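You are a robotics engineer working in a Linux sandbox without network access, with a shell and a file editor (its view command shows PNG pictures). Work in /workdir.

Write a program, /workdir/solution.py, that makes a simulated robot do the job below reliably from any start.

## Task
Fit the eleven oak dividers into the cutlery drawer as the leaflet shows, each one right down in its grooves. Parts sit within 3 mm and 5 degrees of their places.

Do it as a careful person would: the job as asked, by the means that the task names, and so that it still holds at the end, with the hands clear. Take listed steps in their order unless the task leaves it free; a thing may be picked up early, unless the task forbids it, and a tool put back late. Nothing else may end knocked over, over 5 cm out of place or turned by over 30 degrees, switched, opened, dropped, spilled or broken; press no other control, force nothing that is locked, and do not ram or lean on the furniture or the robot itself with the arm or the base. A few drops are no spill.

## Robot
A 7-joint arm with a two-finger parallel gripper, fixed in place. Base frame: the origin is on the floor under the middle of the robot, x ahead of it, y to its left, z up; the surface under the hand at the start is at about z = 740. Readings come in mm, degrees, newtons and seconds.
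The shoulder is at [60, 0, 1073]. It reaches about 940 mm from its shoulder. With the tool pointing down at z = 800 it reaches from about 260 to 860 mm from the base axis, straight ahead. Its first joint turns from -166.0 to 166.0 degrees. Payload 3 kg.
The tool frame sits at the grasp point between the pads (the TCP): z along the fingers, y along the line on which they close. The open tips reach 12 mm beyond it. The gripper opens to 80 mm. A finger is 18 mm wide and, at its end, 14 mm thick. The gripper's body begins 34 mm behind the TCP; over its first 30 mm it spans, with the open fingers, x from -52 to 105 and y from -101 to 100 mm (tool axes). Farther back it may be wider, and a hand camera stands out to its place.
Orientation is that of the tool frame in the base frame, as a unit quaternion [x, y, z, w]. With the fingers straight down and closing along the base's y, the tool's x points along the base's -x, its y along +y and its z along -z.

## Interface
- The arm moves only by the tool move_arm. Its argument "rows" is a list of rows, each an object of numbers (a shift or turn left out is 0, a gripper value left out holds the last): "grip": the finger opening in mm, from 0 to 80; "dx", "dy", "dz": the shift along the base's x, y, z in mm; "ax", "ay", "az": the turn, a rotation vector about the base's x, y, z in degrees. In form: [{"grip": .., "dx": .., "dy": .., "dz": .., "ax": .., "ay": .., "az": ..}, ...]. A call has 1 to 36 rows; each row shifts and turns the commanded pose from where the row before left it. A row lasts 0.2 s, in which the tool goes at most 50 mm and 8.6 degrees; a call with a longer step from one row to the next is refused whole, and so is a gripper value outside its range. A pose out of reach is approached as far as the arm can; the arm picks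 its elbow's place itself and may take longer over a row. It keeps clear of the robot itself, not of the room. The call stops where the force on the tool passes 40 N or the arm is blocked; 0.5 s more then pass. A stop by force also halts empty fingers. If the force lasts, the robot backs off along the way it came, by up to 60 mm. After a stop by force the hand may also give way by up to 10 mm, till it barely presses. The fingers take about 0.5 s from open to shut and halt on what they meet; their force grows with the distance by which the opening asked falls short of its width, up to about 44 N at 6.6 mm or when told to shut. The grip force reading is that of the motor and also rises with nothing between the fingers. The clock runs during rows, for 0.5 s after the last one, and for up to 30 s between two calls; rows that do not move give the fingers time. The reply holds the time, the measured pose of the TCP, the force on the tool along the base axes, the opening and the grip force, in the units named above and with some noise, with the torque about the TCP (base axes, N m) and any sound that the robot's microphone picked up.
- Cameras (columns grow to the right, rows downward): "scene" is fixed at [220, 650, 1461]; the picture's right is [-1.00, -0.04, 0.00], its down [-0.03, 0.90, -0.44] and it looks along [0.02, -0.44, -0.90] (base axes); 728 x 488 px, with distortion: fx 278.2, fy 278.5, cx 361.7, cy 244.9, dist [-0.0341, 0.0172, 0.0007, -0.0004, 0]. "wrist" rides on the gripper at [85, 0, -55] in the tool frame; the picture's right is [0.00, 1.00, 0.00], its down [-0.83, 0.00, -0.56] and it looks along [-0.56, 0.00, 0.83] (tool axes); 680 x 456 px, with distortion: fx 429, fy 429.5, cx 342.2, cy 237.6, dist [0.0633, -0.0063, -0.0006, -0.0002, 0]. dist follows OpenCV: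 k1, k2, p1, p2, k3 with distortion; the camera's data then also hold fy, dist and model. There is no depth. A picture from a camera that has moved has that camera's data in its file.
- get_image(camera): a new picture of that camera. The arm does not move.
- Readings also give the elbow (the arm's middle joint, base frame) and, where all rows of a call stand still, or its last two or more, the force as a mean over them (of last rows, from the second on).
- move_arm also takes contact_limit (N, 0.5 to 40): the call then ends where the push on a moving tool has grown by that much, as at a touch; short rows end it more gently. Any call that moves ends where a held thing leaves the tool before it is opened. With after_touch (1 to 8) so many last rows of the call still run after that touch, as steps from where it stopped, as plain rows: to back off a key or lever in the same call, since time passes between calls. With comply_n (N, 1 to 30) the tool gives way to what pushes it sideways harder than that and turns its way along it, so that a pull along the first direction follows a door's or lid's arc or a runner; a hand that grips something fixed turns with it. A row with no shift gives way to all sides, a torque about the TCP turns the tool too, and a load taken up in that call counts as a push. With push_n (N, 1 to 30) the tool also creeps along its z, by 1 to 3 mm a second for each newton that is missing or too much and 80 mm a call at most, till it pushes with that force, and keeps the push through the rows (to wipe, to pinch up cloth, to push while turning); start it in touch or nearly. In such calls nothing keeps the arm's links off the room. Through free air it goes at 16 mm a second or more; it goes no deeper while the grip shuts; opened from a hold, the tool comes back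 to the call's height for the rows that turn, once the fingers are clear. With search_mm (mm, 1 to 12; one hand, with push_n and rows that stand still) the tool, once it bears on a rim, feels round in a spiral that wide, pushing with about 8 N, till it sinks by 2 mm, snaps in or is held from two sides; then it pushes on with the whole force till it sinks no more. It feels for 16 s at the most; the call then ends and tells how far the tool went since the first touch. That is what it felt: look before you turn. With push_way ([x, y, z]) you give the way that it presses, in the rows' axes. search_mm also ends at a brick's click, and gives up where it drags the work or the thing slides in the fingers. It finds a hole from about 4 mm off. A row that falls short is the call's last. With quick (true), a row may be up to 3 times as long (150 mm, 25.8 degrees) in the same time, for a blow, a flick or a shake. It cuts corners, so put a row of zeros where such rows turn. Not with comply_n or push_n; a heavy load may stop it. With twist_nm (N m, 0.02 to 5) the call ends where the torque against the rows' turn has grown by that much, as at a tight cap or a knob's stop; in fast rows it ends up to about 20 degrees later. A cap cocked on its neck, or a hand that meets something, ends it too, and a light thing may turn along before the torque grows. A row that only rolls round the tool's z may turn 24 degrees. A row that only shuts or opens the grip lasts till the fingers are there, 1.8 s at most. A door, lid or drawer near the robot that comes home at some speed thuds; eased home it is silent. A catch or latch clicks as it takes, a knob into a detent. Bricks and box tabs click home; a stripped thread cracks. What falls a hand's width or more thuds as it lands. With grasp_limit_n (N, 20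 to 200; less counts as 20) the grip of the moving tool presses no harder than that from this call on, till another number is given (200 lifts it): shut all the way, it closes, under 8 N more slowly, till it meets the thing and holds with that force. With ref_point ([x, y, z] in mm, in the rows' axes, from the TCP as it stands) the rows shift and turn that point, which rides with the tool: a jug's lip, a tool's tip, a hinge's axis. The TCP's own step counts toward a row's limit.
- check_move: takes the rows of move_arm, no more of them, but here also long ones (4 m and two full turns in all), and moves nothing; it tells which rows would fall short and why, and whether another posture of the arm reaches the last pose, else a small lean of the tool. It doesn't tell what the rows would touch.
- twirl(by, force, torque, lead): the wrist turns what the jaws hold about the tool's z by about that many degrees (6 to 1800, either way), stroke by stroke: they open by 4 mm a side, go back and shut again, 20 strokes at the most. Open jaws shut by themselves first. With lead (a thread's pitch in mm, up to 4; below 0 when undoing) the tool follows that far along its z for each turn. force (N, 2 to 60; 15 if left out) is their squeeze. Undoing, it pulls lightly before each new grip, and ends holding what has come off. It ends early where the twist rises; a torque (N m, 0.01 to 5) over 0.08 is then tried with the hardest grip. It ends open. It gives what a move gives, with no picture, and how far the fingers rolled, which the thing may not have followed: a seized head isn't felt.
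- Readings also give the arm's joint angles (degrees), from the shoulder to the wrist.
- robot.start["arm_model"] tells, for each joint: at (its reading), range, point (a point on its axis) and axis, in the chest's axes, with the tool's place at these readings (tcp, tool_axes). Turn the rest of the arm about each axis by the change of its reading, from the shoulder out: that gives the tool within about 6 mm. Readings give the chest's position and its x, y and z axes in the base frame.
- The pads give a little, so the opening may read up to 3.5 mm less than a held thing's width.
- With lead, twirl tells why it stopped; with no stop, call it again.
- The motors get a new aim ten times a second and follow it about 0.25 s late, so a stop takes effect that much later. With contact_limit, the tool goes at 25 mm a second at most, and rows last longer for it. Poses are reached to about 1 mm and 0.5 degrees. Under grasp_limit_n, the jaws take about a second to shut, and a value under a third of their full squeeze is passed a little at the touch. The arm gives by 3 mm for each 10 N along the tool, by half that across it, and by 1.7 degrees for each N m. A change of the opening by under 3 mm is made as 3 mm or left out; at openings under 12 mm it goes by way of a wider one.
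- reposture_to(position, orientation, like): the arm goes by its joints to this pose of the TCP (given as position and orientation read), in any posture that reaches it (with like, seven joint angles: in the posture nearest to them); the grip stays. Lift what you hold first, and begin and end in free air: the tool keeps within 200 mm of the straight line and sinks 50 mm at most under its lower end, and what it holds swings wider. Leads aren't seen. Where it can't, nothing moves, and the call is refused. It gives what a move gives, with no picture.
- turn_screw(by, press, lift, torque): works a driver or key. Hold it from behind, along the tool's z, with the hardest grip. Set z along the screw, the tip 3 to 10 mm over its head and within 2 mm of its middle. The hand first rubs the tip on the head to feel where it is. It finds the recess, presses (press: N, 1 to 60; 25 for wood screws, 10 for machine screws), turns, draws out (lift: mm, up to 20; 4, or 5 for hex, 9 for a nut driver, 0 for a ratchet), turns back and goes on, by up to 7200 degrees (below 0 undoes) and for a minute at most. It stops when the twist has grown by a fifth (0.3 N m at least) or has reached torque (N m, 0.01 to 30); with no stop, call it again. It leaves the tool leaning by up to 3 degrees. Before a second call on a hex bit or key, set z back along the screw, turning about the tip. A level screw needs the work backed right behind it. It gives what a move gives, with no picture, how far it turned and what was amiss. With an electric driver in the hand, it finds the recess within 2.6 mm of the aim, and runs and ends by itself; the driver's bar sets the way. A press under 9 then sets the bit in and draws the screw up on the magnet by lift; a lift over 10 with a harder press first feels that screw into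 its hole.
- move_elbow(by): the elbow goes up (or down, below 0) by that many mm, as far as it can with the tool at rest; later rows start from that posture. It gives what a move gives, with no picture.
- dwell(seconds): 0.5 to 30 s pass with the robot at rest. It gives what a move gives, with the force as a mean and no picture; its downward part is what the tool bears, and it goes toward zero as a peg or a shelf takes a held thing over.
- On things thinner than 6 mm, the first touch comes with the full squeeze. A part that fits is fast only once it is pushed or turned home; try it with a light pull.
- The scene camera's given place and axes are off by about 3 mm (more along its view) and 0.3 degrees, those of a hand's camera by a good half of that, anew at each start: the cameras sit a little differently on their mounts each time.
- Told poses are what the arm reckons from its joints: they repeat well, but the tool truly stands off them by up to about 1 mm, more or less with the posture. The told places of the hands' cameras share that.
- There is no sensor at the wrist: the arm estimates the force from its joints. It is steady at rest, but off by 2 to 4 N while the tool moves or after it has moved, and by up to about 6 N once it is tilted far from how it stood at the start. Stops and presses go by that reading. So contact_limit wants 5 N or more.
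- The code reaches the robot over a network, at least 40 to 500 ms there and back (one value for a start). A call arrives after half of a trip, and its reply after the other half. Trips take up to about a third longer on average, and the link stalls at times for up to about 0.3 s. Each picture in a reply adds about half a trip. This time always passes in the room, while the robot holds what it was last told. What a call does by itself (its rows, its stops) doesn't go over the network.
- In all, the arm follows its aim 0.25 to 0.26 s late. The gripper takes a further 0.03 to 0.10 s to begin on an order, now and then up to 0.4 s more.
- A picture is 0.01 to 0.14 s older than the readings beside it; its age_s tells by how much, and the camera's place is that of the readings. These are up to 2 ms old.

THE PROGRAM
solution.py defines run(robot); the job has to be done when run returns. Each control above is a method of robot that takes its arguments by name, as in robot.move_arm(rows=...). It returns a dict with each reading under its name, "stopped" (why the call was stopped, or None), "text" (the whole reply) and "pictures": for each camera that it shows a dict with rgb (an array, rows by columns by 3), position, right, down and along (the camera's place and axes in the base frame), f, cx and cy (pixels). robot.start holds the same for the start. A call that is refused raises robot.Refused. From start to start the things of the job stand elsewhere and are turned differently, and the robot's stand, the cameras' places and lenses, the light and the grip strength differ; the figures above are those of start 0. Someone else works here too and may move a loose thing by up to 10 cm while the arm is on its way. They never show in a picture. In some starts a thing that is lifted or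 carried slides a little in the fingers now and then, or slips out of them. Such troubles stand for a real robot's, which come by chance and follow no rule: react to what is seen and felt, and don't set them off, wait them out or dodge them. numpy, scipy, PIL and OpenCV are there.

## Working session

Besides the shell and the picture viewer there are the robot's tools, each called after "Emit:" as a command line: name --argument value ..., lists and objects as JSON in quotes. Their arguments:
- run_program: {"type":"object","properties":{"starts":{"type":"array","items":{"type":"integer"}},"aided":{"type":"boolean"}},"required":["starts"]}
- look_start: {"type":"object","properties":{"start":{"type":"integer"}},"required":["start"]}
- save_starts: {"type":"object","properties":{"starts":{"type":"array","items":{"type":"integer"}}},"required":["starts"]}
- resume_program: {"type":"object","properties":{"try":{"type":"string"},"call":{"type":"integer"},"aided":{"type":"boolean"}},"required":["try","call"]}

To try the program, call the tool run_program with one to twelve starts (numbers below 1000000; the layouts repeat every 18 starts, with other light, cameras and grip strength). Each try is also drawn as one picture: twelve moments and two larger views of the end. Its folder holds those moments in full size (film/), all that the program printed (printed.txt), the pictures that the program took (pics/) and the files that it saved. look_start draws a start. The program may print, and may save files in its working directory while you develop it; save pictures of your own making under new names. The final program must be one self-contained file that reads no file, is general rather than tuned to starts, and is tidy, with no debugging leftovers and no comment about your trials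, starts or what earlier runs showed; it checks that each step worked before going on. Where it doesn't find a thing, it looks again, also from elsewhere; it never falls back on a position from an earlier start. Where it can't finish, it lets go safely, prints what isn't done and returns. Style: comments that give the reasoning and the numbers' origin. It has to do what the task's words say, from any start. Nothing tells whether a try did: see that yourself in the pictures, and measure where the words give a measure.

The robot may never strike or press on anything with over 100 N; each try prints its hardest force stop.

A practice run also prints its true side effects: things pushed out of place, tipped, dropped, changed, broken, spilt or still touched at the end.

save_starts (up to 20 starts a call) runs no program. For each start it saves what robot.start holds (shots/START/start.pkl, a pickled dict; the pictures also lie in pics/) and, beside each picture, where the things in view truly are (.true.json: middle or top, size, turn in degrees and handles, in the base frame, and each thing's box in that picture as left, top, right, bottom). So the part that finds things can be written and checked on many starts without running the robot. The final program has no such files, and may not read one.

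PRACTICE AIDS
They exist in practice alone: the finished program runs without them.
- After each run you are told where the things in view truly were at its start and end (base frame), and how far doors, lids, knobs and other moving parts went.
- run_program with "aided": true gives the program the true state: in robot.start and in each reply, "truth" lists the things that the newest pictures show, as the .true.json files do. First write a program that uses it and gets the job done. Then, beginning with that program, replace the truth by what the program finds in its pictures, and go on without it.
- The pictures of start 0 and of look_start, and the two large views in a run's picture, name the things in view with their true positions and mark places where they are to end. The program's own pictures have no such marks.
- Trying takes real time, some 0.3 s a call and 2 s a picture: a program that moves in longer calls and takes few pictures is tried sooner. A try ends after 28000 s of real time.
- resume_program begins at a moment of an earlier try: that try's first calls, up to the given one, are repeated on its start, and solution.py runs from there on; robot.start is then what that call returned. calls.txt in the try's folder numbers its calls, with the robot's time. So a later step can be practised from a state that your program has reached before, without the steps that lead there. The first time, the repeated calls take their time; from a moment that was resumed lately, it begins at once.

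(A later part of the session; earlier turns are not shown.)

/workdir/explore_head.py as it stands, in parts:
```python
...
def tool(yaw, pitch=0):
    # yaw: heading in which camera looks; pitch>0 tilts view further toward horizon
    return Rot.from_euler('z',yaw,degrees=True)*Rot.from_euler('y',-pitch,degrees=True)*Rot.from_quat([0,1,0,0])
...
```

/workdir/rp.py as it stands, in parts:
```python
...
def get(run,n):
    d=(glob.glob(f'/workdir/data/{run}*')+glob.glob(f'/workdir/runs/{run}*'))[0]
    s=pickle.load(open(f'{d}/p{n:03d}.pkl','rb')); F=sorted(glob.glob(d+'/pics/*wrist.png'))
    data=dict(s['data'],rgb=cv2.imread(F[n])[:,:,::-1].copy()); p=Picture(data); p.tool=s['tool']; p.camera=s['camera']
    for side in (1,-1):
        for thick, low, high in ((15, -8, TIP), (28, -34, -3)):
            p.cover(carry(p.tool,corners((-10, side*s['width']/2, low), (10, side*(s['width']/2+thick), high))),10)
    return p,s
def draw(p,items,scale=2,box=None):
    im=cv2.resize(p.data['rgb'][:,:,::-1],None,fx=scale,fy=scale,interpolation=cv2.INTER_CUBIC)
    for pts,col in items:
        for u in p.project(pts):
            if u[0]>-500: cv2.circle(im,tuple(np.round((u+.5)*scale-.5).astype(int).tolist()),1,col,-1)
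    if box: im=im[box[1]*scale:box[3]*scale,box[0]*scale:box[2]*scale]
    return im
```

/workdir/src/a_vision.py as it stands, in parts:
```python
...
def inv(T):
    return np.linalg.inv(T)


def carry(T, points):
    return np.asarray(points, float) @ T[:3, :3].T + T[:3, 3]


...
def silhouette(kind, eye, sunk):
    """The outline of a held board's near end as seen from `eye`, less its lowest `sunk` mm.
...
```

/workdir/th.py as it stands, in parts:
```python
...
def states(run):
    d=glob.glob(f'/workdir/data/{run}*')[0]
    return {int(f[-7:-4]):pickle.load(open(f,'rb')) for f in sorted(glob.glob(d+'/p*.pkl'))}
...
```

```bash
cd /workdir && cat src/c_job.py
```

```text
# ---------------------------------------------------------------- the job

# The places in the drawer's frame, in the leaflet's order. The liners' grooves face inward.
Place = collections.namedtuple('Place', 'kind pose')
PLACES = [Place('end liner', pose(x, 0, SEATED, yaw=90 * np.sign(x))) for x in (-LINER_X, LINER_X)]
PLACES += [Place('grooved divider', pose(GROOVED_X, 0, SEATED, yaw=90))]
PLACES += [Place('three-slot divider', pose(x, 0, SEATED, yaw=90)) for x in SLOTTED_X]
PLACES += [Place('two-slot divider', pose((GROOVED_X + LINER_X) / 2, y, SEATED)) for y in (0, *LANES[::2])]
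PLACES += [Place('plain divider', pose((GROOVED_X - LINER_X) / 2, y, SEATED)) for y in (0, *LANES[::2])]

FROM_END = 69.0          # gripped this far from its end, a board has that end right under the camera
OPENING = 20.0           # leaves 3 mm to the board and to its neighbours in the stand
LEAN = 19.0              # a board passes its groove's mouth at a lean of up to 20 degrees


class Thing:
    """The drawer or a stand, with the boards that are in it as a list of places."""

    def __init__(self, name, body, boards, height):
        self.name, self.body, self.boards, self.height = name, body, boards, height
        self.pose = None

    def shape(self):
        members = [(BOARDS[board.kind], board.pose) for board in self.boards]
        return Shape.joined(members + [(self.body, np.eye(4))] * (self.body is not None))


class Grooves:
    """The pair of grooves of one place, and the poses of a board on its way into them."""

    def __init__(self, kind, drawer, seat, held, shoulder):
        crosswise = abs(seat[1, 0]) > 0.5
        # The crosswise boards enter at the rim, the lengthwise ones at the top of the crosswise ones.
        self.deep = HEIGHT - SEATED * crosswise
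        self.mouth = drawer @ seat @ pose(z=self.deep - HEIGHT)
        self.at_front = kind == 'end liner' and seat[0, 3] < 0
        # The end under the camera leads. A liner leans inward, the others toward the robot.
        self.end = np.sign(held[0, 0])
        self.side = 1 if kind == 'end liner' else np.sign((inv(self.mouth) @ pose(*shoulder))[1, 3])
        self.length, thickness = SIZES[kind]
        self.corner = np.array([self.end * self.length / 2, self.side * thickness / 2, 0])

    def board(self, along, across, depth, lean=0.0, rise=0.0):
        """The board's pose with its leading low corner at a depth and its other end higher by `rise`.

        `along` and `across` are how far it is off the middle of its play at the mouth, toward its
        leading end and toward the side to which it leans.
        """
        shift = self.end * along, self.side * (across - depth * np.tan(np.radians(lean))), -depth
        tilt = pose(*self.corner + shift, roll=-self.side * lean, pitch=self.end * np.degrees(rise / self.length))
        return self.mouth @ tilt @ pose(*(0, 0, HEIGHT) - self.corner)

    def depths(self, board):
        """How deep the two ends of a board at this pose are in the grooves."""
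        ends = [(end * self.length / 2, 0, -HEIGHT) for end in (self.end, -self.end)]
        return -carry(inv(self.mouth) @ board, ends)[:, 2]


class Job:
    def __init__(self, robot):
        self.arm = Arm(robot)
        self.drawer = Thing('drawer', DRAWER, [], RIM)
        self.stands = [
            Thing(name, None, [Place(kind, pose(y=(i - (len(kinds) - 1) / 2) * STAND_PITCH))
                               for i, kind in enumerate(kinds)], STAND_TOP)
            for name, kinds in STANDS.items()]
        self.table = TABLE_Z
        self.oak = None          # oakness above which a pixel is oak, in this light
        self.kind = None         # of the board in the fingers
        self.held = None         # its pose in the tool's frame
        self.measured = False    # whether the last picture showed that pose clearly
        self.overview = []

    # ------------------------------------------------------------ finding things

    def look(self, sunk=0.0):
        """A picture in which the held board is measured anew and then left out."""
        picture = self.arm.look()
        if self.kind:
            fit = fit_held(picture, self.kind, self.held, sunk)
            LOG('  held', sunk, parts_of(inv(self.held @ pose(*inv(self.held)[:3, 3])) @ fit.pose @ pose(*inv(self.held)[:3, 3])), 'sup', fit.support_along(0), fit.support_along(1), fit.support_along(2))  # DBG
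            self.measured = fit.support_along(0)[0] > 0.8 and fit.support > 0.75
            if self.measured:
                self.held = fit.pose
            x, y = np.array(SIZES[self.kind]) / 2
            edges = [(s, t, z) for s in np.linspace(-x, x, 40) for t in (-y, y) for z in (0, -HEIGHT)]
            picture.cover(carry(picture.tool @ self.held, edges), 10)
        return picture

    def survey(self):
        """Three pictures from high up, which together cover the table within the arm's reach."""
        self.overview = []
        azimuths = sorted((5, 42, 80), reverse=self.arm.azimuth(self.arm.aim) > 42)
        for azimuth in azimuths:
            self.arm.travel(pose(*self.arm.shoulder[:2], TABLE_Z + 390, yaw=azimuth) @ pose(400) @ DOWN)
            self.overview.append(self.look())

    def outward(self, T, axis):
        """The heading along one of a pose's axes that leads away from the robot."""
        heading = yaw_of(T) + 90 * axis
        return heading + 180 * (abs(wrap(heading - self.arm.azimuth(T))) > 90)

    def viewpoint(self, thing, T):
        if thing is self.drawer:
            return self.arm.viewpoint(T[:3, 3], self.outward(T, 1), 380)
        return self.arm.viewpoint(T[:3, 3], self.outward(T, 0), 290)

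    def candidates(self, thing, picture, centre, half, count):
        """Fits of a thing at the likeliest places in a picture, either way round."""
        shape, is_drawer = thing.shape(), thing is self.drawer
        centre = np.r_[centre[:2], self.table + thing.height]
        found = scan(picture, shape, centre, half, np.arange(0, 180, 1.5 if is_drawer else 2.5),
                     None if is_drawer else self.oak, count)
        fits = [max((fit_flat(picture, shape, T @ pose(yaw=turn)) for turn in (0, 180)),
                    key=lambda fit: fit.hits.sum()) for _, T in found]
        return sorted(fits, key=lambda fit: -fit.hits.sum())

    @staticmethod
    def sound(fit):
        """Whether a fit rests on edges that run both ways, so that it cannot have slid along some."""
        (along, many), (across, some) = fit.support_along(0), fit.support_along(1)
        return min(many, some) >= 6 and min(along, across) > 0.4 and fit.support > 0.6

    def confirm(self, thing, guess):
        """Looks at a place from above and takes the thing's pose from there, if it is there."""
        for _ in range(3):
            self.arm.travel(self.viewpoint(thing, guess))
            picture = self.look()
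            fit = self.candidates(thing, picture, guess[:3, 3], 130, 3)[0]
            LOG(' confirm', thing.name, parts_of(fit.pose), fit.support, fit.support_along(0), fit.support_along(1), fit.count / len(thing.shape().points))  # DBG
            if not self.sound(fit):
                return False
            # Seen askew or off centre, some of it may be out of the picture: look once more.
            shift, turn = gap(self.viewpoint(thing, fit.pose), self.viewpoint(thing, guess))
            if shift < 70 and turn < 20:
                thing.pose, thing.picture = fit.pose, picture
                return True
            guess = fit.pose
        return False

    def find(self, thing):
        """Looks for a thing where it last was, then over the whole table."""
        if thing.pose is not None:
            self.overview = []
            if self.confirm(thing, thing.pose):
                return
        for _ in range(2):
            if not self.overview:
                self.survey()
            fits = []
            for picture in self.overview:
                picture.camera = picture.told @ self.arm.correction
                eye, along = picture.camera[:3, 3], picture.camera[:3, 2]
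                fits += self.candidates(thing, picture, eye + along * (self.table - eye[2]) / along[2], 400, 2)
            fits.sort(key=lambda fit: -fit.hits.sum())
            LOG(' find', thing.name, [(parts_of(f.pose)[[0, 1, 5]], f.hits.sum(), round(f.support, 2)) for f in fits])  # DBG
            for fit in fits[:4]:
                if self.arm.reaches(self.viewpoint(thing, fit.pose)) and self.confirm(thing, fit.pose):
                    return
            self.overview = []
        raise Trouble(f'the {thing.name} was not found')

    def follow(self, thing, picture):
        """Refines a thing's pose in a picture. False if it is no longer where it was."""
        fit = fit_flat(picture, thing.shape(), raised(thing.pose, self.table + thing.height))
        LOG(' follow', thing.name, fit.x, 'err', fit.error, 'sup', fit.support, fit.support_along(0), fit.support_along(1))  # DBG
        if self.sound(fit):
            thing.pose = fit.pose
        return self.sound(fit)

    def calibrate(self):
        """Finds how the camera truly sits, from pictures of the drawer from four sides."""
        for _ in range(3):
            self.find(self.drawer)
            guess, pictures = self.drawer.pose, [self.drawer.picture]
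            heading = self.outward(guess, 1)
            for turn, distance, pitch in ((60, 330, 0), (0, 360, -22), (-60, 330, 0), (0, 300, 11)):
                self.arm.travel(self.arm.viewpoint(guess[:3, 3], heading + turn, distance, pitch))
                pictures.append(self.look())

            def parts(x):
                return pose(*x[:6]), guess @ pose(*x[6:9], yaw=x[9])

            def poses(x):
                correction, drawer = parts(x)
                return [inv(picture.told @ correction) @ drawer for picture in pictures]

            fit = Fit([(picture, DRAWER) for picture in pictures], poses,
                      (3, 3, 3, 0.4, 0.4, 0.4, 10, 10, 2, 2), (9, 7, 5, 4, 3, 2, 2))
            self.arm.correction, self.drawer.pose = parts(fit.x)
            for picture in pictures:
                picture.camera = picture.told @ self.arm.correction
            singles = [fit_flat(picture, DRAWER, self.drawer.pose) for picture in pictures]
            LOG('calib', fit.x, fit.error, fit.support, [(s.x, round(s.support, 2)) for s in singles])  # DBG
            # The pictures only agree if nobody has moved the drawer in between.
            if all(self.sound(single) and np.abs(single.x).max() < 1 for single in singles):
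                self.table = self.drawer.pose[2, 3] - RIM
                rim = [(x, y, 0) for x in range(-200, 200, 10) for y in (-116, 116)]
                uv = pictures[0].project(carry(self.drawer.pose, rim))
                self.oak = np.median(oakness(sample(pictures[0].rgb, uv[pictures[0].sees(uv)]))) + 0.2
                return
            self.arm.correction = np.eye(4)
        raise Trouble('the pictures of the drawer do not agree')

    # ------------------------------------------------------------ taking a board

    def room(self, tool):
        """The least distance between the hand at a pose and the drawer."""
        points = carry(inv(self.drawer.pose) @ tool, HAND)[:, None]
        boxes = DRAWER.boxes
        outside = np.maximum(np.maximum(boxes[:, 0] - points, points - boxes[:, 1]), 0)
        return np.linalg.norm(outside, axis=2).min()

    def grasp(self, kind, board):
        """The tool's pose for a board in a stand, leant back only as far as the reach demands."""
        board = pose(*board[:3, 3], yaw=self.outward(board, 0))
        # A liner is gripped higher: the fingers cannot follow it down beside the drawer's end.
        spot = board @ pose(FROM_END + 3 * (kind == 'two-slot divider') - SIZES[kind][0] / 2, 0, -2 if kind == 'end liner' else -4)
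        tools = [spot @ pose(pitch=-pitch) @ DOWN for pitch in range(0, 21, 5)]
        return next((tool for tool in tools if self.arm.reaches(tool)), tools[-1])

    def take_hold(self, stand, place):
        """Looks at a board in its stand and grips it. False if that did not work out."""
        arm, kind = self.arm, place.kind
        board = stand.pose @ place.pose
        # Aimed 30 mm short of the middle, the picture takes in both ends.
        arm.travel(arm.aimed(raised(self.grasp(kind, board), CRUISE),
                             carry(pose(*board[:3, 3], yaw=self.outward(board, 0)), (-30, 0, 0))))
        if abs(arm.width - OPENING) > 1:
            arm.grip(OPENING)
        picture = self.look()
        if not self.follow(stand, picture):
            self.find(stand)
            return False
        fit = fit_flat(picture, BOARDS[kind], stand.pose @ place.pose)
        LOG(' board', kind, fit.x, fit.error, fit.support_along(0), fit.support_along(1))  # DBG
        grasp = self.grasp(kind, fit.pose)
        if not arm.move(pose(z=40) @ grasp, pose(z=24) @ grasp, step=25):
            return False
        if arm.move(grasp, step=4, contact_limit=10):
            arm.grip(0)
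            # The pads give, so the opening reads about 0.5 mm under the thickness.
            if abs(arm.width + 0.5 - SIZES[kind][1]) < 0.9:
                arm.look()  # DBG
                # The pads bring the board into their middle plane.
                x, _, z, _, pitch, _ = parts_of(inv(fit.pose) @ arm.tool @ DOWN)
                self.held = inv(pose(x, 0, z, pitch=pitch) @ DOWN)
                LOG(' prior', parts_of(inv(fit.pose) @ arm.tool @ DOWN))  # DBG
                return True
            arm.grip(OPENING)
        return False

    def make_room(self, stand, place):
        """Slides a stand away from the drawer where the hand would meet the drawer's front."""
        away = stand.pose[:3, 1] * -np.sign((inv(stand.pose) @ self.drawer.pose)[1, 3])

        def shortfall(board):
            grasp = self.grasp(board.kind, stand.pose @ board.pose)
            return next(s for s in range(200) if self.room(pose(*away * s) @ grasp) > 4)

        needed = shortfall(place)
        if not needed:
            return True
        LOG(' room', needed)  # DBG
        handles = [board for board in stand.boards if not shortfall(board)]
        if not handles:
            raise Trouble(f'the {stand.name} is too close to the drawer')
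        if self.take_hold(stand, min(handles, key=lambda board: abs(board.pose[1, 3]))):
            shift = pose(*away * (needed + 3))
            self.arm.move(shift @ self.arm.aim, step=4, contact_limit=15)
            self.arm.grip(OPENING)
            stand.pose = shift @ stand.pose
        return False

    def pick(self, kind):
        stand = next(stand for stand in self.stands if any(b.kind == kind for b in stand.boards))
        if stand.pose is None:
            self.find(stand)
        for _ in range(6):
            # The nearest to the drawer first, while others are left by which to slide the stand.
            place = min((board for board in stand.boards if board.kind == kind),
                        key=lambda board: gap(stand.pose @ board.pose, self.drawer.pose)[0])
            if self.make_room(stand, place) and self.take_hold(stand, place):
                self.arm.move(pose(z=20) @ self.arm.aim, step=5)
                stand.boards = [board for board in stand.boards if board is not place]
                self.kind = kind
                return
        raise Trouble(f'a {kind} could not be taken from its stand')

    # ------------------------------------------------------------ fitting a board

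    def way_round(self, place):
        """The place's pose in the drawer, turned end for end where that suits the hand better."""
        def cost(T):
            tool = self.drawer.pose @ T @ inv(self.held)
            over = pose(z=10) @ tool
            return (not self.arm.reaches(tool), self.room(over) < 1, abs(self.arm.wrist_for(tool) + 45))

        turns = (0,) if place.kind == 'end liner' else (0, 180)
        return min((place.pose @ pose(yaw=turn) for turn in turns), key=cost)

    def hover(self, place):
        """Brings the board over its place and measures both anew. Gives the place's grooves."""
        for aside in (0, 25, -25, 50, 0):
            seat = self.way_round(place)
            # Short of the drawer's ends, its pale floor lies behind the board on both sides.
            over = self.drawer.pose @ pose(np.clip(seat[0, 3], -140, 140) - seat[0, 3]) @ seat @ pose(y=aside)
            tool = raised(over @ inv(self.held), CRUISE)
            self.arm.travel(self.arm.aimed(tool, carry(pose(*over[:3, 3], yaw=heading_of(tool)), (-30, 0, 0))))
            if not self.follow(self.drawer, self.look()):
                self.find(self.drawer)
            elif self.measured:
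                return Grooves(place.kind, self.drawer.pose, seat, self.held, self.arm.shoulder)
        raise Trouble(f'the {place.kind} and the drawer could not be measured')

    def where(self, grooves, label):  # DBG
        g, arm = grooves, self.arm  # DBG
        length, thickness = SIZES[self.kind]  # DBG
        B = inv(g.mouth) @ arm.tool @ self.held  # DBG
        p = carry(B, [(e * length / 2, g.side * thickness / 2, -HEIGHT) for e in (g.end, -g.end)])  # DBG
        LOG('   at', label, 'along', g.end * p[0, 0] - length / 2, 'across', g.side * p[:, 1] - thickness / 2 + p[:, 2] * np.tan(np.radians(g.side * parts_of(B)[3])), 'depth', -p[:, 2], 'F', arm.force @ g.mouth[:3, :3] * [g.end, g.side, 1], 'M', np.array(arm.reply['moment']) @ g.mouth[:3, :3])  # DBG

    def steer(self, grooves, *stages, **options):
        return self.arm.move(*(grooves.board(*stage) @ inv(self.held) for stage in stages), **options)

    def depths(self, grooves):
        """How deep the held board's two ends are in the grooves, by a new picture."""
        self.look(sunk=max(grooves.depths(self.arm.tool @ self.held)[0], 0) + 5)
        depths = grooves.depths(self.arm.tool @ self.held)
        LOG('   depths', depths, self.measured)  # DBG
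        return depths

    def enter(self, grooves):
        """Feels the board 14 mm into its grooves. True if both ends have gone in."""
        dip = (SIZES[self.kind][1] - 1.6) * np.tan(np.radians(LEAN)) + 0.5
        self.arm.move(raised(grooves.board(-1.3, -1.3, -25, 6, 5.5) @ inv(self.held), self.arm.aim[2, 3]))
        if not self.steer(grooves, (-1.3, -1.3, -25, 6, 5.5), (-1.3, -1.3, -4, LEAN, 5.5), step=20, turn=4):
            return False
        self.where(grooves, 'above')  # DBG
        for label, stage in (('dip', (-1.3, -1.3, dip, LEAN, 5.5)), ('along', (1.6, -1.3, dip, LEAN, 5.5)),
                             ('level', (1.6, -1.3, dip, LEAN, -3)), ('across', (1.0, 2.2, dip, LEAN, -3)),
                             ('upright', (0.6, 2.0, 5.5, 0, -2)), ('in', (0.3, 0.5, 14, 0))):
            went = self.steer(grooves, stage, step=1.5, turn=2.5, contact_limit=20)
            self.where(grooves, label)  # DBG
            if not went:
                return False
        return self.depths(grooves).min() > 6.5

    def lower(self, grooves):
        """Takes the board down its grooves as far as the fingers can follow it. True if it is right down."""
        if self.kind == 'end liner':
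            tips = (grooves.board(0, 0, 0) @ inv(self.held))[2, 3] - TIP - self.drawer.pose[2, 3]
            depth, lean = (tips - (FRONT[1][2] - 16), 2) if grooves.at_front else (tips - 1.5, 0)
            self.steer(grooves, (0.3, 0.5, depth, lean), step=3, contact_limit=12)
            self.where(grooves, 'down')  # DBG
            return False
        goals = [(HEIGHT / 2 - 4, 3), (HEIGHT / 2 + 4, 1.2)] * (self.kind == 'two-slot divider')
        for depth, step in goals + [(grooves.deep - 4, 3), (grooves.deep + 3, 1.2)]:
            for _ in range(3):
                went = self.steer(grooves, (0.3, 0.5, depth), step=step, contact_limit=9)
                self.where(grooves, 'down')  # DBG
                reached = grooves.depths(self.arm.tool @ self.held).mean()
                if went or reached > grooves.deep - 1.5:
                    break
                ring = [(0.3 + 1.8 * np.cos(a), 0.3 + 1.8 * np.sin(a), reached + 1.2)
                        for a in np.radians(np.arange(45, 406, 90))]
                self.steer(grooves, *ring, (0.5, 0.4, reached + 1.2), step=1.2, contact_limit=20)
                self.where(grooves, 'wiggled')  # DBG
            else:
                return False
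        return self.depths(grooves).min() > grooves.deep - 2

    def press(self, place):
        """Presses a board down with the shut fingers. Gives how far its top then stands proud."""
        arm = self.arm
        seated = self.drawer.pose @ place.pose
        spot = seated @ pose(28 * (place.kind == 'three-slot divider'))
        if place.kind == 'end liner':
            spot = spot @ pose(y=8, roll=-10)
        turn = 180 * (abs(wrap(yaw_of(seated) - heading_of(arm.aim))) > 90)
        tool = spot @ pose(z=TIP, yaw=turn) @ DOWN
        arm.move(raised(arm.aim, tool[2, 3] + 60), step=10)
        arm.grip(0)
        arm.move(pose(z=60) @ tool, step=10)
        arm.move(pose(z=5) @ tool, step=4, contact_limit=12)
        arm.move(pose(z=-4) @ tool, step=1, contact_limit=10)
        proud = arm.tool[2, 3] - tool[2, 3]
        LOG(' press', proud, arm.force)  # DBG
        arm.move(pose(z=30) @ arm.aim, step=8)
        return proud

    def insert(self, place):
        for _ in range(4):
            grooves = self.hover(place)
            if self.enter(grooves):
                down = self.lower(grooves)
                self.arm.grip(15 if grooves.at_front else OPENING)
                self.kind = None
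                self.drawer.boards.append(place)
                self.arm.move(pose(z=30) @ self.arm.aim, step=8)
                if not down:
                    self.press(place)
                return
            LOG(' RETRY')  # DBG
            self.arm.move(raised(self.arm.aim, self.drawer.pose[2, 3] + 75), step=6)
        raise Trouble(f'a {place.kind} would not go into its grooves')

    def run(self):
        self.calibrate()
        for stand in self.stands:
            self.find(stand)
        for place in PLACES:
            LOG('==', place.kind)  # DBG
            self.pick(place.kind)
            self.insert(place)
        self.arm.travel(self.viewpoint(self.drawer, self.drawer.pose))
        self.look()


def run(robot):
    job = Job(robot)
    try:
        job.run()
    except Trouble as trouble:
        print('Not done:', trouble)
```

```bash
cd /workdir && ls data data/013_start3 | head -120; cat lg.sh rp.py th.py tv.py pics.py lay.py; nproc; free -g
```

```text
data:
007_start7
008_start1
008_start11
008_start15
008_start16
008_start8
008_start9
009
011
012
013_start15
013_start3
013_start7
013_start9

data/013_start3:
calls.txt
film
film.png
log.txt
p001.pkl
p002.pkl
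p003.pkl
p004.pkl
p005.pkl
p006.pkl
p007.pkl
p008.pkl
p009.pkl
p010.pkl
p011.pkl
p012.pkl
p013.pkl
p014.pkl
p015.pkl
p016.pkl
p017.pkl
p018.pkl
pics
printed.txt
solution.py
#!/bin/bash
# lg.sh run pattern
grep -E "$2" /workdir/runs/$1*/log.txt | sed 's/: the force on the tool changed.*//' | cut -c1-${3:-200}
import sys,glob,pickle; sys.path[:0]=['/workdir']
import importlib,solution; from solution import *
def get(run,n):
    d=(glob.glob(f'/workdir/data/{run}*')+glob.glob(f'/workdir/runs/{run}*'))[0]
    s=pickle.load(open(f'{d}/p{n:03d}.pkl','rb')); F=sorted(glob.glob(d+'/pics/*wrist.png'))
    data=dict(s['data'],rgb=cv2.imread(F[n])[:,:,::-1].copy()); p=Picture(data); p.tool=s['tool']; p.camera=s['camera']
    for side in (1,-1):
        for thick, low, high in ((15, -8, TIP), (28, -34, -3)):
            p.cover(carry(p.tool,corners((-10, side*s['width']/2, low), (10, side*(s['width']/2+thick), high))),10)
    return p,s
def draw(p,items,scale=2,box=None):
    im=cv2.resize(p.data['rgb'][:,:,::-1],None,fx=scale,fy=scale,interpolation=cv2.INTER_CUBIC)
    for pts,col in items:
        for u in p.project(pts):
            if u[0]>-500: cv2.circle(im,tuple(np.round((u+.5)*scale-.5).astype(int).tolist()),1,col,-1)
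    if box: im=im[box[1]*scale:box[3]*scale,box[0]*scale:box[2]*scale]
    return im
from rp import *
import time
np.set_printoptions(precision=2,suppress=True,linewidth=200)
def states(run):
    d=glob.glob(f'/workdir/data/{run}*')[0]
    return {int(f[-7:-4]):pickle.load(open(f,'rb')) for f in sorted(glob.glob(d+'/p*.pkl'))}
def rel(a,b):
    g=pose(*inv(a)[:3,3]*[1,0,1]); e=np.sign(a[0,0]); return parts_of(inv(g)@inv(a)@b@g)*[e,e,1,e,e,1]
if __name__=='__main__':
  rng=np.random.default_rng(0)
  for run in sys.argv[1:]:
    for n,s in states(run).items():
        if not s['kind']: continue
        p,s=get(run,n); h=s['held']; t=time.time()
        low=carry(p.tool@h,(0,0,-50))[2]; sunk=max(0,s['things'][0][0][2,3]-low+5)
        if sunk>25: continue
        f=fit_held(p,s['kind'],last if sunk else h,sunk); t=time.time()-t
        if sunk: h=last
        else: last=f.pose
        g=pose(*inv(h)[:3,3]*[1,0,1]); bad=[]
        for k in range(6):
            d=rng.uniform(-1,1,3)*([0.5,0.5,4] if sunk else [10,8,12])
            f2=fit_held(p,s['kind'],f.pose@g@pose(d[0],0,d[1],pitch=d[2])@inv(g),sunk); bad.append(np.abs(rel(f.pose,f2.pose)).max())
        print(run,n,s['kind'][:9],round(sunk),rel(h,f.pose),f.error[[0,2,4]],np.array([f.support_along(i)[0] for i in range(3)]),round(t,2),np.array(bad))
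from th import *
ims=[]
run=sys.argv[1]
for n in map(int,sys.argv[2:]):
    p,s=get(run,n); h=s['held']
    low=carry(p.tool@h,(0,0,-50))[2]; sunk=max(0,s['things'][0][0][2,3]-low+5)
    f=fit_held(p,s['kind'],h,sunk)
    P=carry(p.tool@f.pose,f.points)
    ims.append(draw(p,[(P[f.hits],(0,255,0)),(P[~f.hits],(0,0,255))],3,(260,0,420,400)))
cv2.imwrite('v/p.jpg',np.hstack(ims),[1,92])
import sys,glob,cv2,numpy as np
run=sys.argv[1]; cols=int(sys.argv[2]); F=sorted(glob.glob(f'/workdir/runs/{run}*/pics/*wrist.png'))
ims=[]
for n in sys.argv[3:]:
    im=cv2.imread(F[int(n)]); cv2.putText(im,n,(8,28),0,1,(0,255,255),2); ims.append(im)
while len(ims)%cols: ims.append(ims[0]*0)
cv2.imwrite('/workdir/v/p.jpg',np.vstack([np.hstack(ims[i:i+cols]) for i in range(0,len(ims),cols)]),[1,92])
import json, numpy as np
def layout(s):
    T={}
    for c in ('scene','wrist'):
        for t in json.load(open(f'/workdir/shots/{s}/pics/000_{c}.true.json'))['things']: T[(t['name'],tuple(t['centre']))]=t
    T=list(T.values()); d=[t for t in T if t['name'].startswith('drawer')][0]
    a=np.radians(d['yaw']); u=np.array([np.cos(a),np.sin(a)]); c=np.array(d['centre'][:2])+18.5*u
    g=[t for t in T if t['name'].startswith('grooved')][0]; B=[t for t in T if t['name'][:3] in('two','pla')]
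    return (*c,d['yaw']),(*g['centre'][:2],g['yaw']),(*np.mean([t['centre'][:2] for t in B],0),B[0]['yaw']),T
if __name__=='__main__':
  for s in range(18):
    D,A,B,T=layout(s); a=np.radians(D[2]); R=np.array([[np.cos(a),np.sin(a)],[-np.sin(a),np.cos(a)]])
    o=[]
    for t in T:
        if 'divider' in t['name'] or 'liner' in t['name']:
            q=R@(np.array(t['centre'][:2])-D[:2])
            if -242-125<q[0]<0: o.append((t['name'][:5],round(-242-q[0]),round(q[1]),round((t['yaw']-D[2])%180-90)))
    print(s,sorted(o,key=lambda x:x[1]))
2
               total        used        free      shared  buff/cache   available
Mem:               3           0           3           0           0           3
Swap:              0           0           0
```

```bash
cd /workdir && for s in 7 9 3 15; do echo "--- $s"; grep -c "mv\|grip" data/013_start$s/log.txt; grep -c PIC data/013_start$s/log.txt; grep " t " data/013_start$s/log.txt | tail -1 | cut -c1-200; done; grep -n -B12 -A12 "left the tool" data/013_start3/log.txt | cut -c1-220
```

```text
--- 7
260
64
  mv 23 e [0.12 0.40 -0.56 0.31 -0.11 0.15] F [-0.70 0.40 1.40] M (0.01 0.09 -0.23) w 0.00 j7 8.50 t 663.80 
--- 9
285
66
  mv 25 e [0.37 0.59 1.14 -0.07 -0.15 -0.18] F [0.20 -1.60 0.50] M (-0.06 0.09 0.05) w 19.50 j7 15.70 t 635.00 
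--- 3
49
18
  mv 26 e [-110.07 132.09 0.35 0.37 -0.09 3.62] F [-0.90 -1.00 -0.30] M (0.13 -0.24 -0.04) w 0.00 j7 -24.30 t 134.80 stopped in row 18: the held thing left the tool; the commanded pose is now the meas
--- 15
246
66
  mv 3 e [-0.04 -0.20 -0.45 -0.13 -0.23 -0.14] F [1.50 0.60 -1.50] M (0.03 0.17 -0.10) w 9.60 j7 98.30 t 576.60 
87-  mv 35 e [0.40 -0.40 -0.36 0.03 -0.00 0.20] F [0.80 -1.00 0.30] M (0.07 0.06 -0.04) w 0.00 j7 17.10 t 120.60 
88-  mv 4 e [0.24 -0.37 -0.16 -0.13 -0.22 0.17] F [0.90 -0.60 0.60] M (0.06 0.00 0.12) w 0.00 j7 20.30 t 122.20 
89-  grip 20.00 20.00 0.10 F [0.90 -0.60 0.70]
90-  PIC 17 dtool [-0.08 0.36 0.15 -0.09 -0.02 0.07]
91- follow stand of crosswise boards [0.94 -0.31 -0.31 0.02] err [0.12 0.04 0.16 0.04] sup 0.78 (0.76 397) (1.00 53)
92- board end liner [0.05 0.03 0.13 -0.01] [0.30 0.06 0.45 0.05] (0.99 142) (1.00 12)
93-  mv 6 e [0.40 0.46 0.06 0.03 -0.25 0.16] F [-1.20 -0.30 1.60] M (0.03 -0.19 0.07) w 20.00 j7 24.60 t 125.70 
94-  mv 7 e [0.10 0.16 0.46 0.03 -0.25 0.16] F [-1.60 1.00 0.70] M (-0.09 -0.19 0.09) w 20.00 j7 25.60 t 127.90 
95-  grip 0 11.50 41.70 F [-0.40 0.30 -0.10]
96-  PIC 18 dtool [-0.05 -0.29 -0.09 0.02 0.01 0.01]
97- prior [-41.78 0.08 -1.63 -0.02 0.15 -0.08]
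98-  mv 4 e [-0.31 -0.49 0.04 -0.12 0.19 -0.10] F [-1.80 -0.10 -0.60] M (0.02 -0.11 0.06) w 11.50 j7 24.80 t 130.90 
99:  mv 26 e [-110.07 132.09 0.35 0.37 -0.09 3.62] F [-0.90 -1.00 -0.30] M (0.13 -0.24 -0.04) w 0.00 j7 -24.30 t 134.80 stopped in row 18: the held thing left the tool; the commanded pose is now the measured one
```

View /workdir/data/013_start3/film.png

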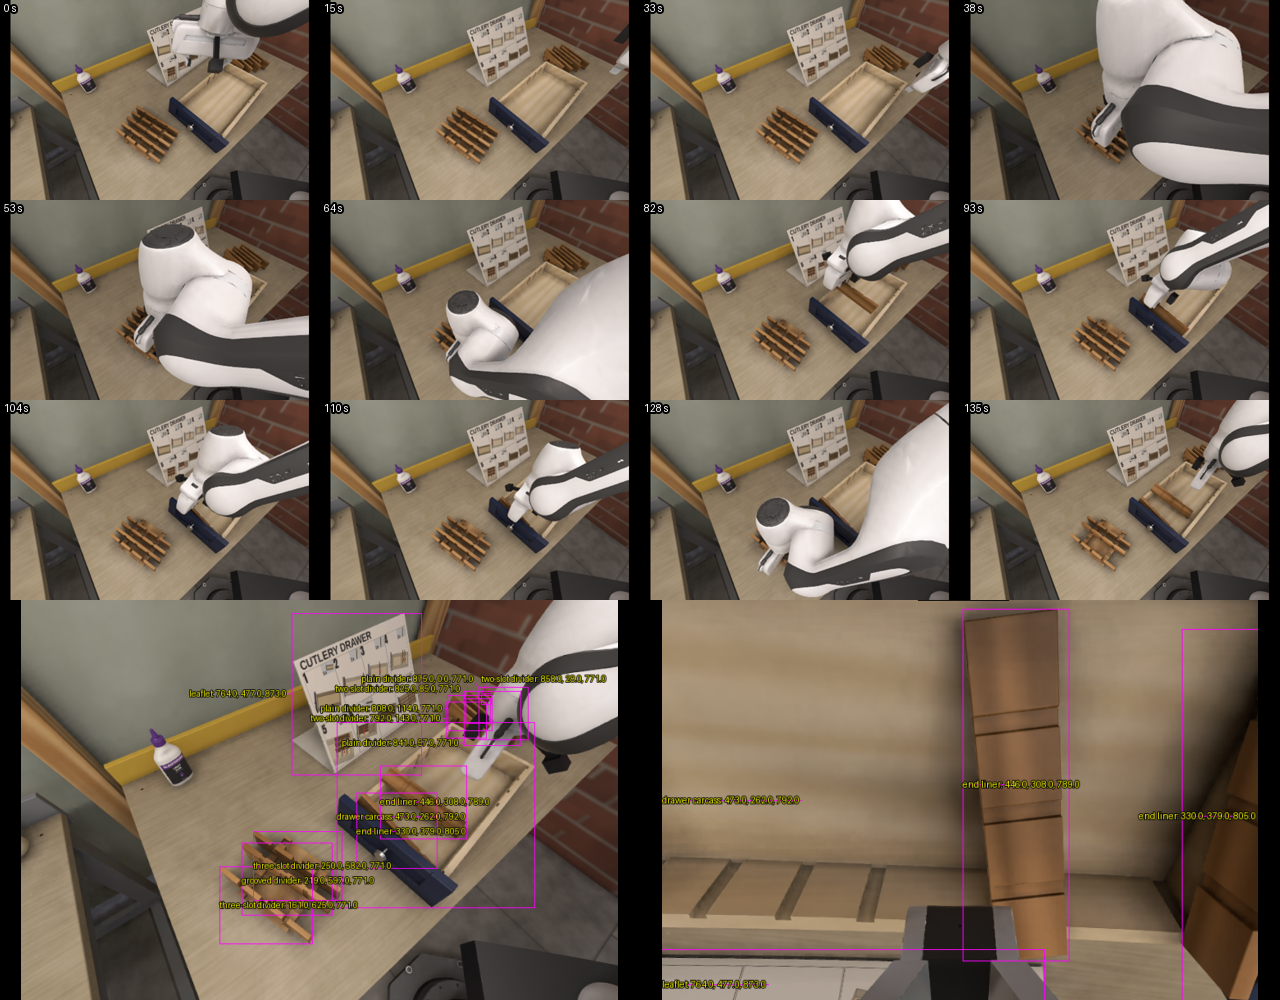

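```bash
cd /workdir && grep -E "^==|held|RETRY|depths|press" data/013_start15/log.txt | cut -c1-170 | head -90; cat data/013_start3/printed.txt
```

```text
== end liner
  held 0.00 [-0.07 0.16 0.30 -0.76 0.14 0.03] sup (1.00 80) (1.00 7) (1.00 90)
  held 19.68 [-0.55 0.28 -0.16 -1.11 -2.67 -0.01] sup (0.92 84) (0.00 0) (0.59 56)
   depths [18.14 7.93] True
 press -1.58 [-0.30 -0.30 5.80]
== end liner
  held 0.00 [0.52 0.13 -0.45 -0.10 3.64 0.01] sup (1.00 74) (0.71 7) (1.00 90)
  held 17.90 [-0.13 -0.07 -0.01 -0.46 -0.82 -0.04] sup (0.91 76) (0.00 0) (0.88 58)
   depths [14.17 11.36] True
 press -0.70 [-0.10 0.10 4.60]
== grooved divider
  held 0.00 [-0.06 0.14 -0.05 -0.67 0.16 0.02] sup (1.00 76) (1.00 7) (1.00 90)
  held 18.29 [0.00 -0.08 -0.12 0.83 -1.80 0.13] sup (1.00 78) (0.00 0) (0.71 58)
   depths [15.75 8.86] True
  held 60.35 [-1.04 -1.00 -0.11 -0.00 -12.00 0.00] sup (0.00 0) (0.00 0) (0.00 0)
   depths [54.96 53.54] False
 press -0.50 [-2.00 -1.10 7.00]
== three-slot divider
  held 0.00 [0.33 0.16 0.35 -0.74 0.26 0.09] sup (1.00 77) (1.00 5) (1.00 90)
  held 18.43 [0.27 -0.09 0.07 0.48 -0.28 0.10] sup (1.00 76) (0.00 0) (0.79 58)
   depths [14.11 13.15] True
  held 61.19 [-1.04 -1.00 -0.11 -0.00 -12.00 0.00] sup (0.00 0) (0.00 0) (0.00 0)
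   depths [56.00 54.87] False
== three-slot divider
  held 0.00 [0.55 0.16 0.45 -0.76 0.18 0.01] sup (1.00 78) (1.00 5) (0.96 90)
  held 19.38 [-0.11 -0.08 0.01 1.14 -0.02 0.12] sup (0.94 78) (0.00 0) (0.89 56)
   depths [14.42 14.08] True
  held 60.35 [-1.04 -1.00 -0.11 -0.00 -12.00 -0.00] sup (0.00 0) (0.00 0) (0.00 0)
   depths [55.56 55.60] False
== two-slot divider
  held 0.00 [1.22 0.10 0.39 0.42 0.84 0.14] sup (0.87 78) (0.00 5) (0.90 90)
  held 19.13 [-0.59 0.12 0.01 -0.49 -0.02 -0.11] sup (0.99 79) (0.00 0) (0.95 56)
   depths [14.05 14.47] True
  held 54.50 [-1.04 -1.00 -0.11 0.00 -12.00 -0.00] sup (0.00 0) (0.00 0) (0.00 0)
   depths [49.74 50.10] False
== two-slot divider
  held 0.00 [1.40 0.05 -2.14 0.10 2.38 -0.01] sup (0.84 83) (0.00 5) (0.90 90)
  held 18.84 [-0.61 0.18 -0.07 -0.70 0.07 0.04] sup (0.98 84) (0.00 0) (0.78 58)
   depths [14.12 14.53] True
  held 53.73 [-1.04 -1.00 -0.11 0.00 -12.00 0.00] sup (0.00 0) (0.00 0) (0.00 0)
   depths [48.75 49.45] False
== two-slot divider
  held 0.00 [-0.58 0.17 2.71 -0.61 -1.82 0.05] sup (0.90 52) (0.00 0) (0.82 72)
  held 19.12 [-0.24 -0.06 -0.12 -0.25 -2.38 -0.16] sup (1.00 59) (0.00 0) (0.95 56)
   depths [17.28 11.30] True
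 press -0.18 [-0.20 -0.50 1.50]
== plain divider
  held 0.00 [0.09 0.17 -0.06 -0.71 0.11 0.07] sup (1.00 77) (1.00 5) (1.00 90)
  held 19.33 [0.05 -0.00 0.02 0.19 -0.20 0.03] sup (1.00 77) (0.00 0) (1.00 56)
   depths [14.43 13.59] True
  held 55.21 [-1.04 -1.00 -0.11 0.00 -12.00 -0.00] sup (0.00 0) (0.00 0) (0.00 0)
   depths [50.26 49.79] False
== plain divider
  held 0.00 [-0.48 0.15 3.43 0.04 0.06 0.05] sup (1.00 70) (1.00 5) (1.00 90)
  held 18.54 [0.09 -0.00 0.01 -0.22 -0.11 0.00] sup (1.00 70) (0.00 0) (1.00 58)
   depths [14.05 12.74] True
  held 53.86 [-1.04 -1.00 -0.11 -0.00 -12.00 0.00] sup (0.00 0) (0.00 0) (0.00 0)
   depths [49.17 51.17] False
== plain divider
  held 0.00 [6.29 0.78 -0.26 0.26 -2.37 0.07] sup (0.50 30) (0.20 5) (0.44 90)
  held 0.00 [-3.64 1.08 -0.78 -0.50 0.78 0.27] sup (0.60 40) (0.00 0) (0.55 66)
  held 0.00 [-4.40 -0.52 -2.62 0.08 -0.61 0.17] sup (0.35 55) (0.00 0) (0.73 59)
  held 0.00 [7.34 0.88 -2.23 0.18 -0.78 0.06] sup (0.41 32) (0.40 5) (0.43 90)
  held 0.00 [7.05 0.93 -2.56 0.09 -0.68 0.09] sup (0.41 32) (0.00 5) (0.47 90)
Not done: the arm was stopped on its way
```

```bash
cd /workdir && grep -E "PIC|^==|held 0.00" data/013_start15/log.txt | cut -c1-24 | tr '\n' ' ' | sed 's/  PIC/ P/g; s/dtool[^ ]* [^ ]*//g' | cut -c1-2500; python - <<'E'
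from th import *
S=states('013_start15')
L=[n for n,s in S.items() if s['kind'] and s['tool'][2,3]>900]
print(L)
ims=[]
for n in L[5:12]:
    p,s=get('013_start15',n); ims.append(draw(p,[],2,(270,0,410,456)))
cv2.imwrite('v/p.jpg',np.hstack(ims),[1,92])
E
```

```text
 P 1  0.0  P 2  -0.1  P 3  0.14  P 4  0.2  P 5  0.0  P 6  0.0  P 7  0.17  P 8  0.10  P 9  0.04  P 10  -0. == end liner  P 11  -0  P 12  -0  P 13  -0.   held 0.00 [-0.07 0.16   P 14  0. == end liner  P 15  0.2  P 16  0.0  P 17  -0.   held 0.00 [0.52 0.13 -  P 18  -0 == grooved divider  P 19  0.1  P 20  0.  P 21  0.   held 0.00 [-0.06 0.14   P 22  0.1  P 23  -0. == three-slot divider  P 24  -0  P 25  -0.  P 26  0.   held 0.00 [0.33 0.16 0  P 27  -0  P 28  -0. == three-slot divider  P 29  0.  P 30  0.1  P 31  -0   held 0.00 [0.55 0.16 0  P 32  -0.  P 33  -0. == two-slot divider  P 34  0.1  P 35  -0  P 36  -0  P 37  0.  P 38  0.3   held 0.00 [1.22 0.10 0  P 39  -0  P 40  0.1 == two-slot divider  P 41  -0  P 42  -0.  P 43  0.0   held 0.00 [1.40 0.05 -  P 44  -0  P 45  -0. == two-slot divider  P 46  0.  P 47  0.1  P 48  -0   held 0.00 [-0.58 0.17   P 49  -0. == plain divider  P 50  0.  P 51  0.  P 52  0.1   held 0.00 [0.09 0.17 -  P 53  -0  P 54  -0. == plain divider  P 55  0.  P 56  0.1  P 57  -0.   held 0.00 [-0.48 0.15   P 58  0.1  P 59  0. == plain divider  P 60  0.  P 61  -0  P 62  -0   held 0.00 [6.29 0.78 -  P 63  0.   held 0.00 [-3.64 1.08   P 64  -0   held 0.00 [-4.40 -0.52  P 65  0.   held 0.00 [7.34 0.88 -  P 66  0.1   held 0.00 [7.05 0.93 - 
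[13, 17, 21, 26, 31, 38, 43, 48, 52, 57, 62, 63, 64, 65, 66]
```

View /workdir/v/p.jpg

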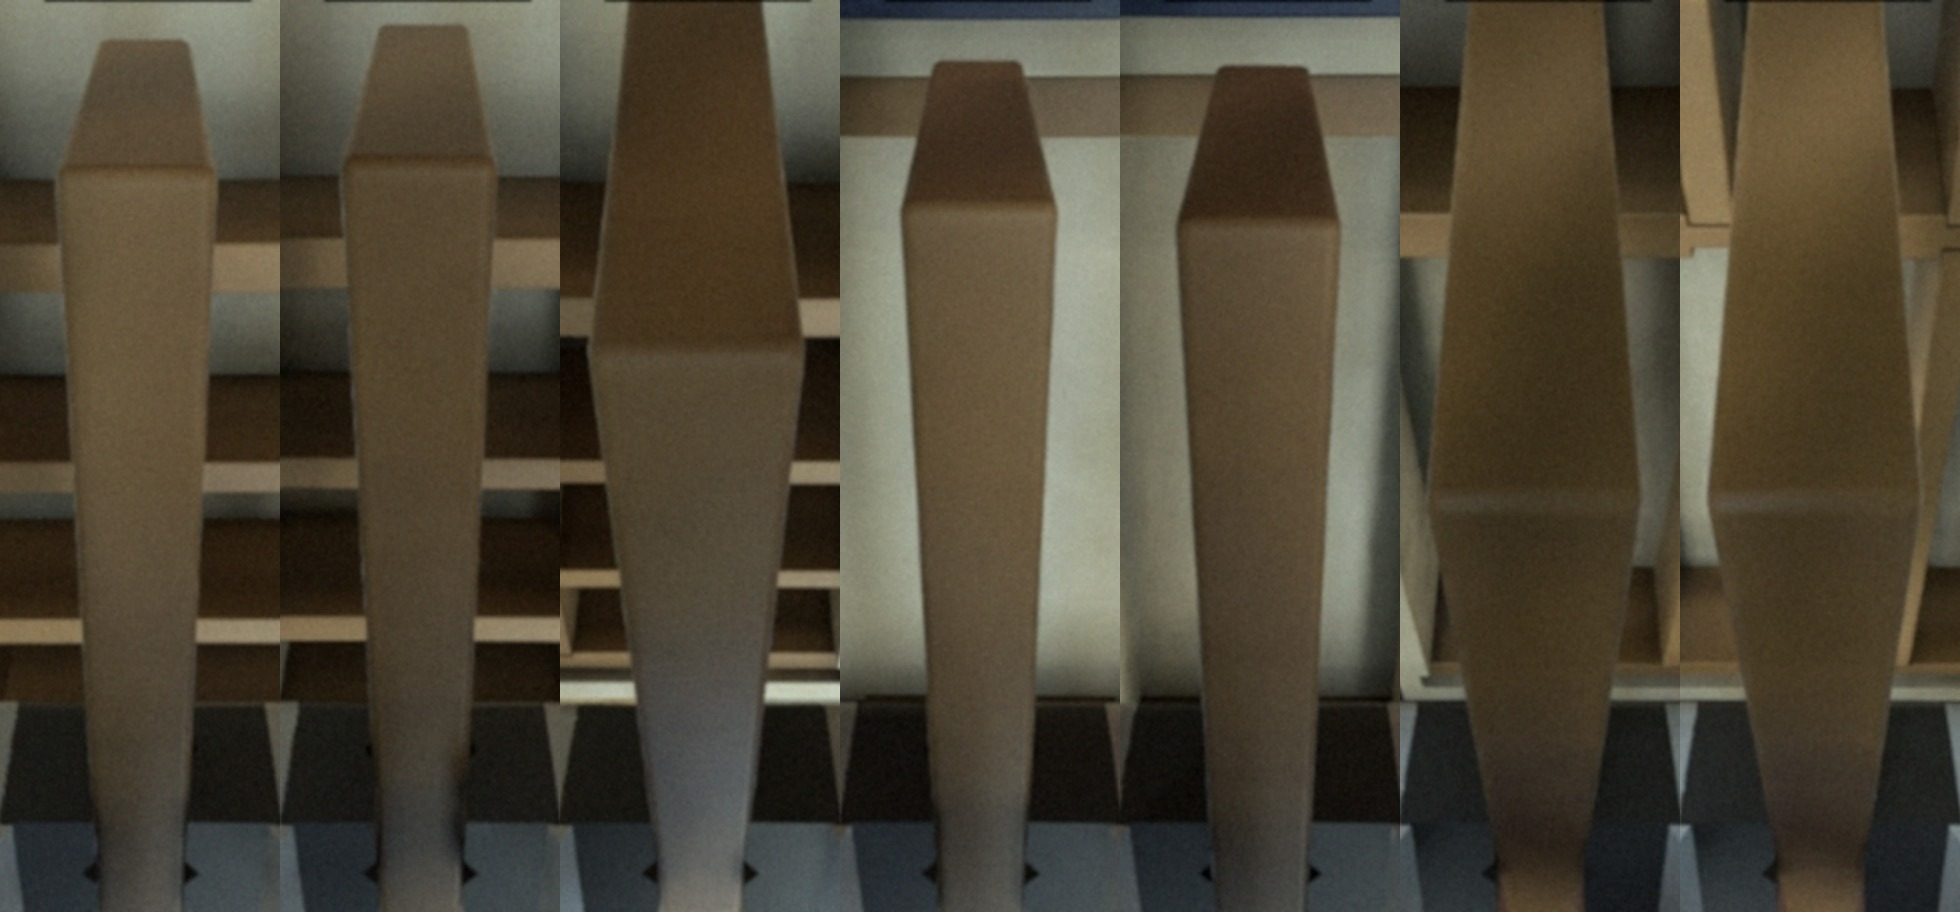

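```bash
cd /workdir && grep -E "prior|board " data/013_start15/log.txt | tail -8 | cut -c1-150; python - <<'E'
from th import *
ims=[]
for n in (47,48,56,57,61,62):
    p,s=get('013_start15',n)
    S=states('013_start15')
    h=S[n if S[n]['kind'] else n+1]['held']; kind=S[n if S[n]['kind'] else n+1]['kind']
    sh=silhouette(kind,inv(inv(p.camera)@p.tool@h)[:3,3],0)
    ims.append(draw(p,[(carry(p.tool@h,sh.points[::3]),(0,255,0))],1,(250,0,430,456)))
cv2.imwrite('v/p.jpg',np.hstack(ims),[1,92])
E
```

```text
 board two-slot divider [-0.26 -0.02 0.37 -0.01] [0.83 0.09 0.82 0.11] (0.94 108) (1.00 6)
 prior [-9.02 0.49 -3.97 -0.21 -15.18 -0.06]
 board plain divider [-0.12 0.01 0.37 0.01] [0.29 0.06 0.53 0.05] (0.97 152) (1.00 6)
 prior [-45.35 0.54 -4.22 -0.01 0.03 -0.03]
 board plain divider [-0.31 -0.08 0.65 0.03] [0.32 0.06 0.92 0.05] (0.99 152) (0.50 6)
 prior [-45.81 -0.11 -4.11 -0.40 -0.01 -0.32]
 board plain divider [-0.06 -0.00 0.07 0.00] [0.74 0.07 0.70 0.06] (0.93 152) (1.00 6)
 prior [-45.78 0.37 -3.93 -0.12 -19.96 0.06]
```

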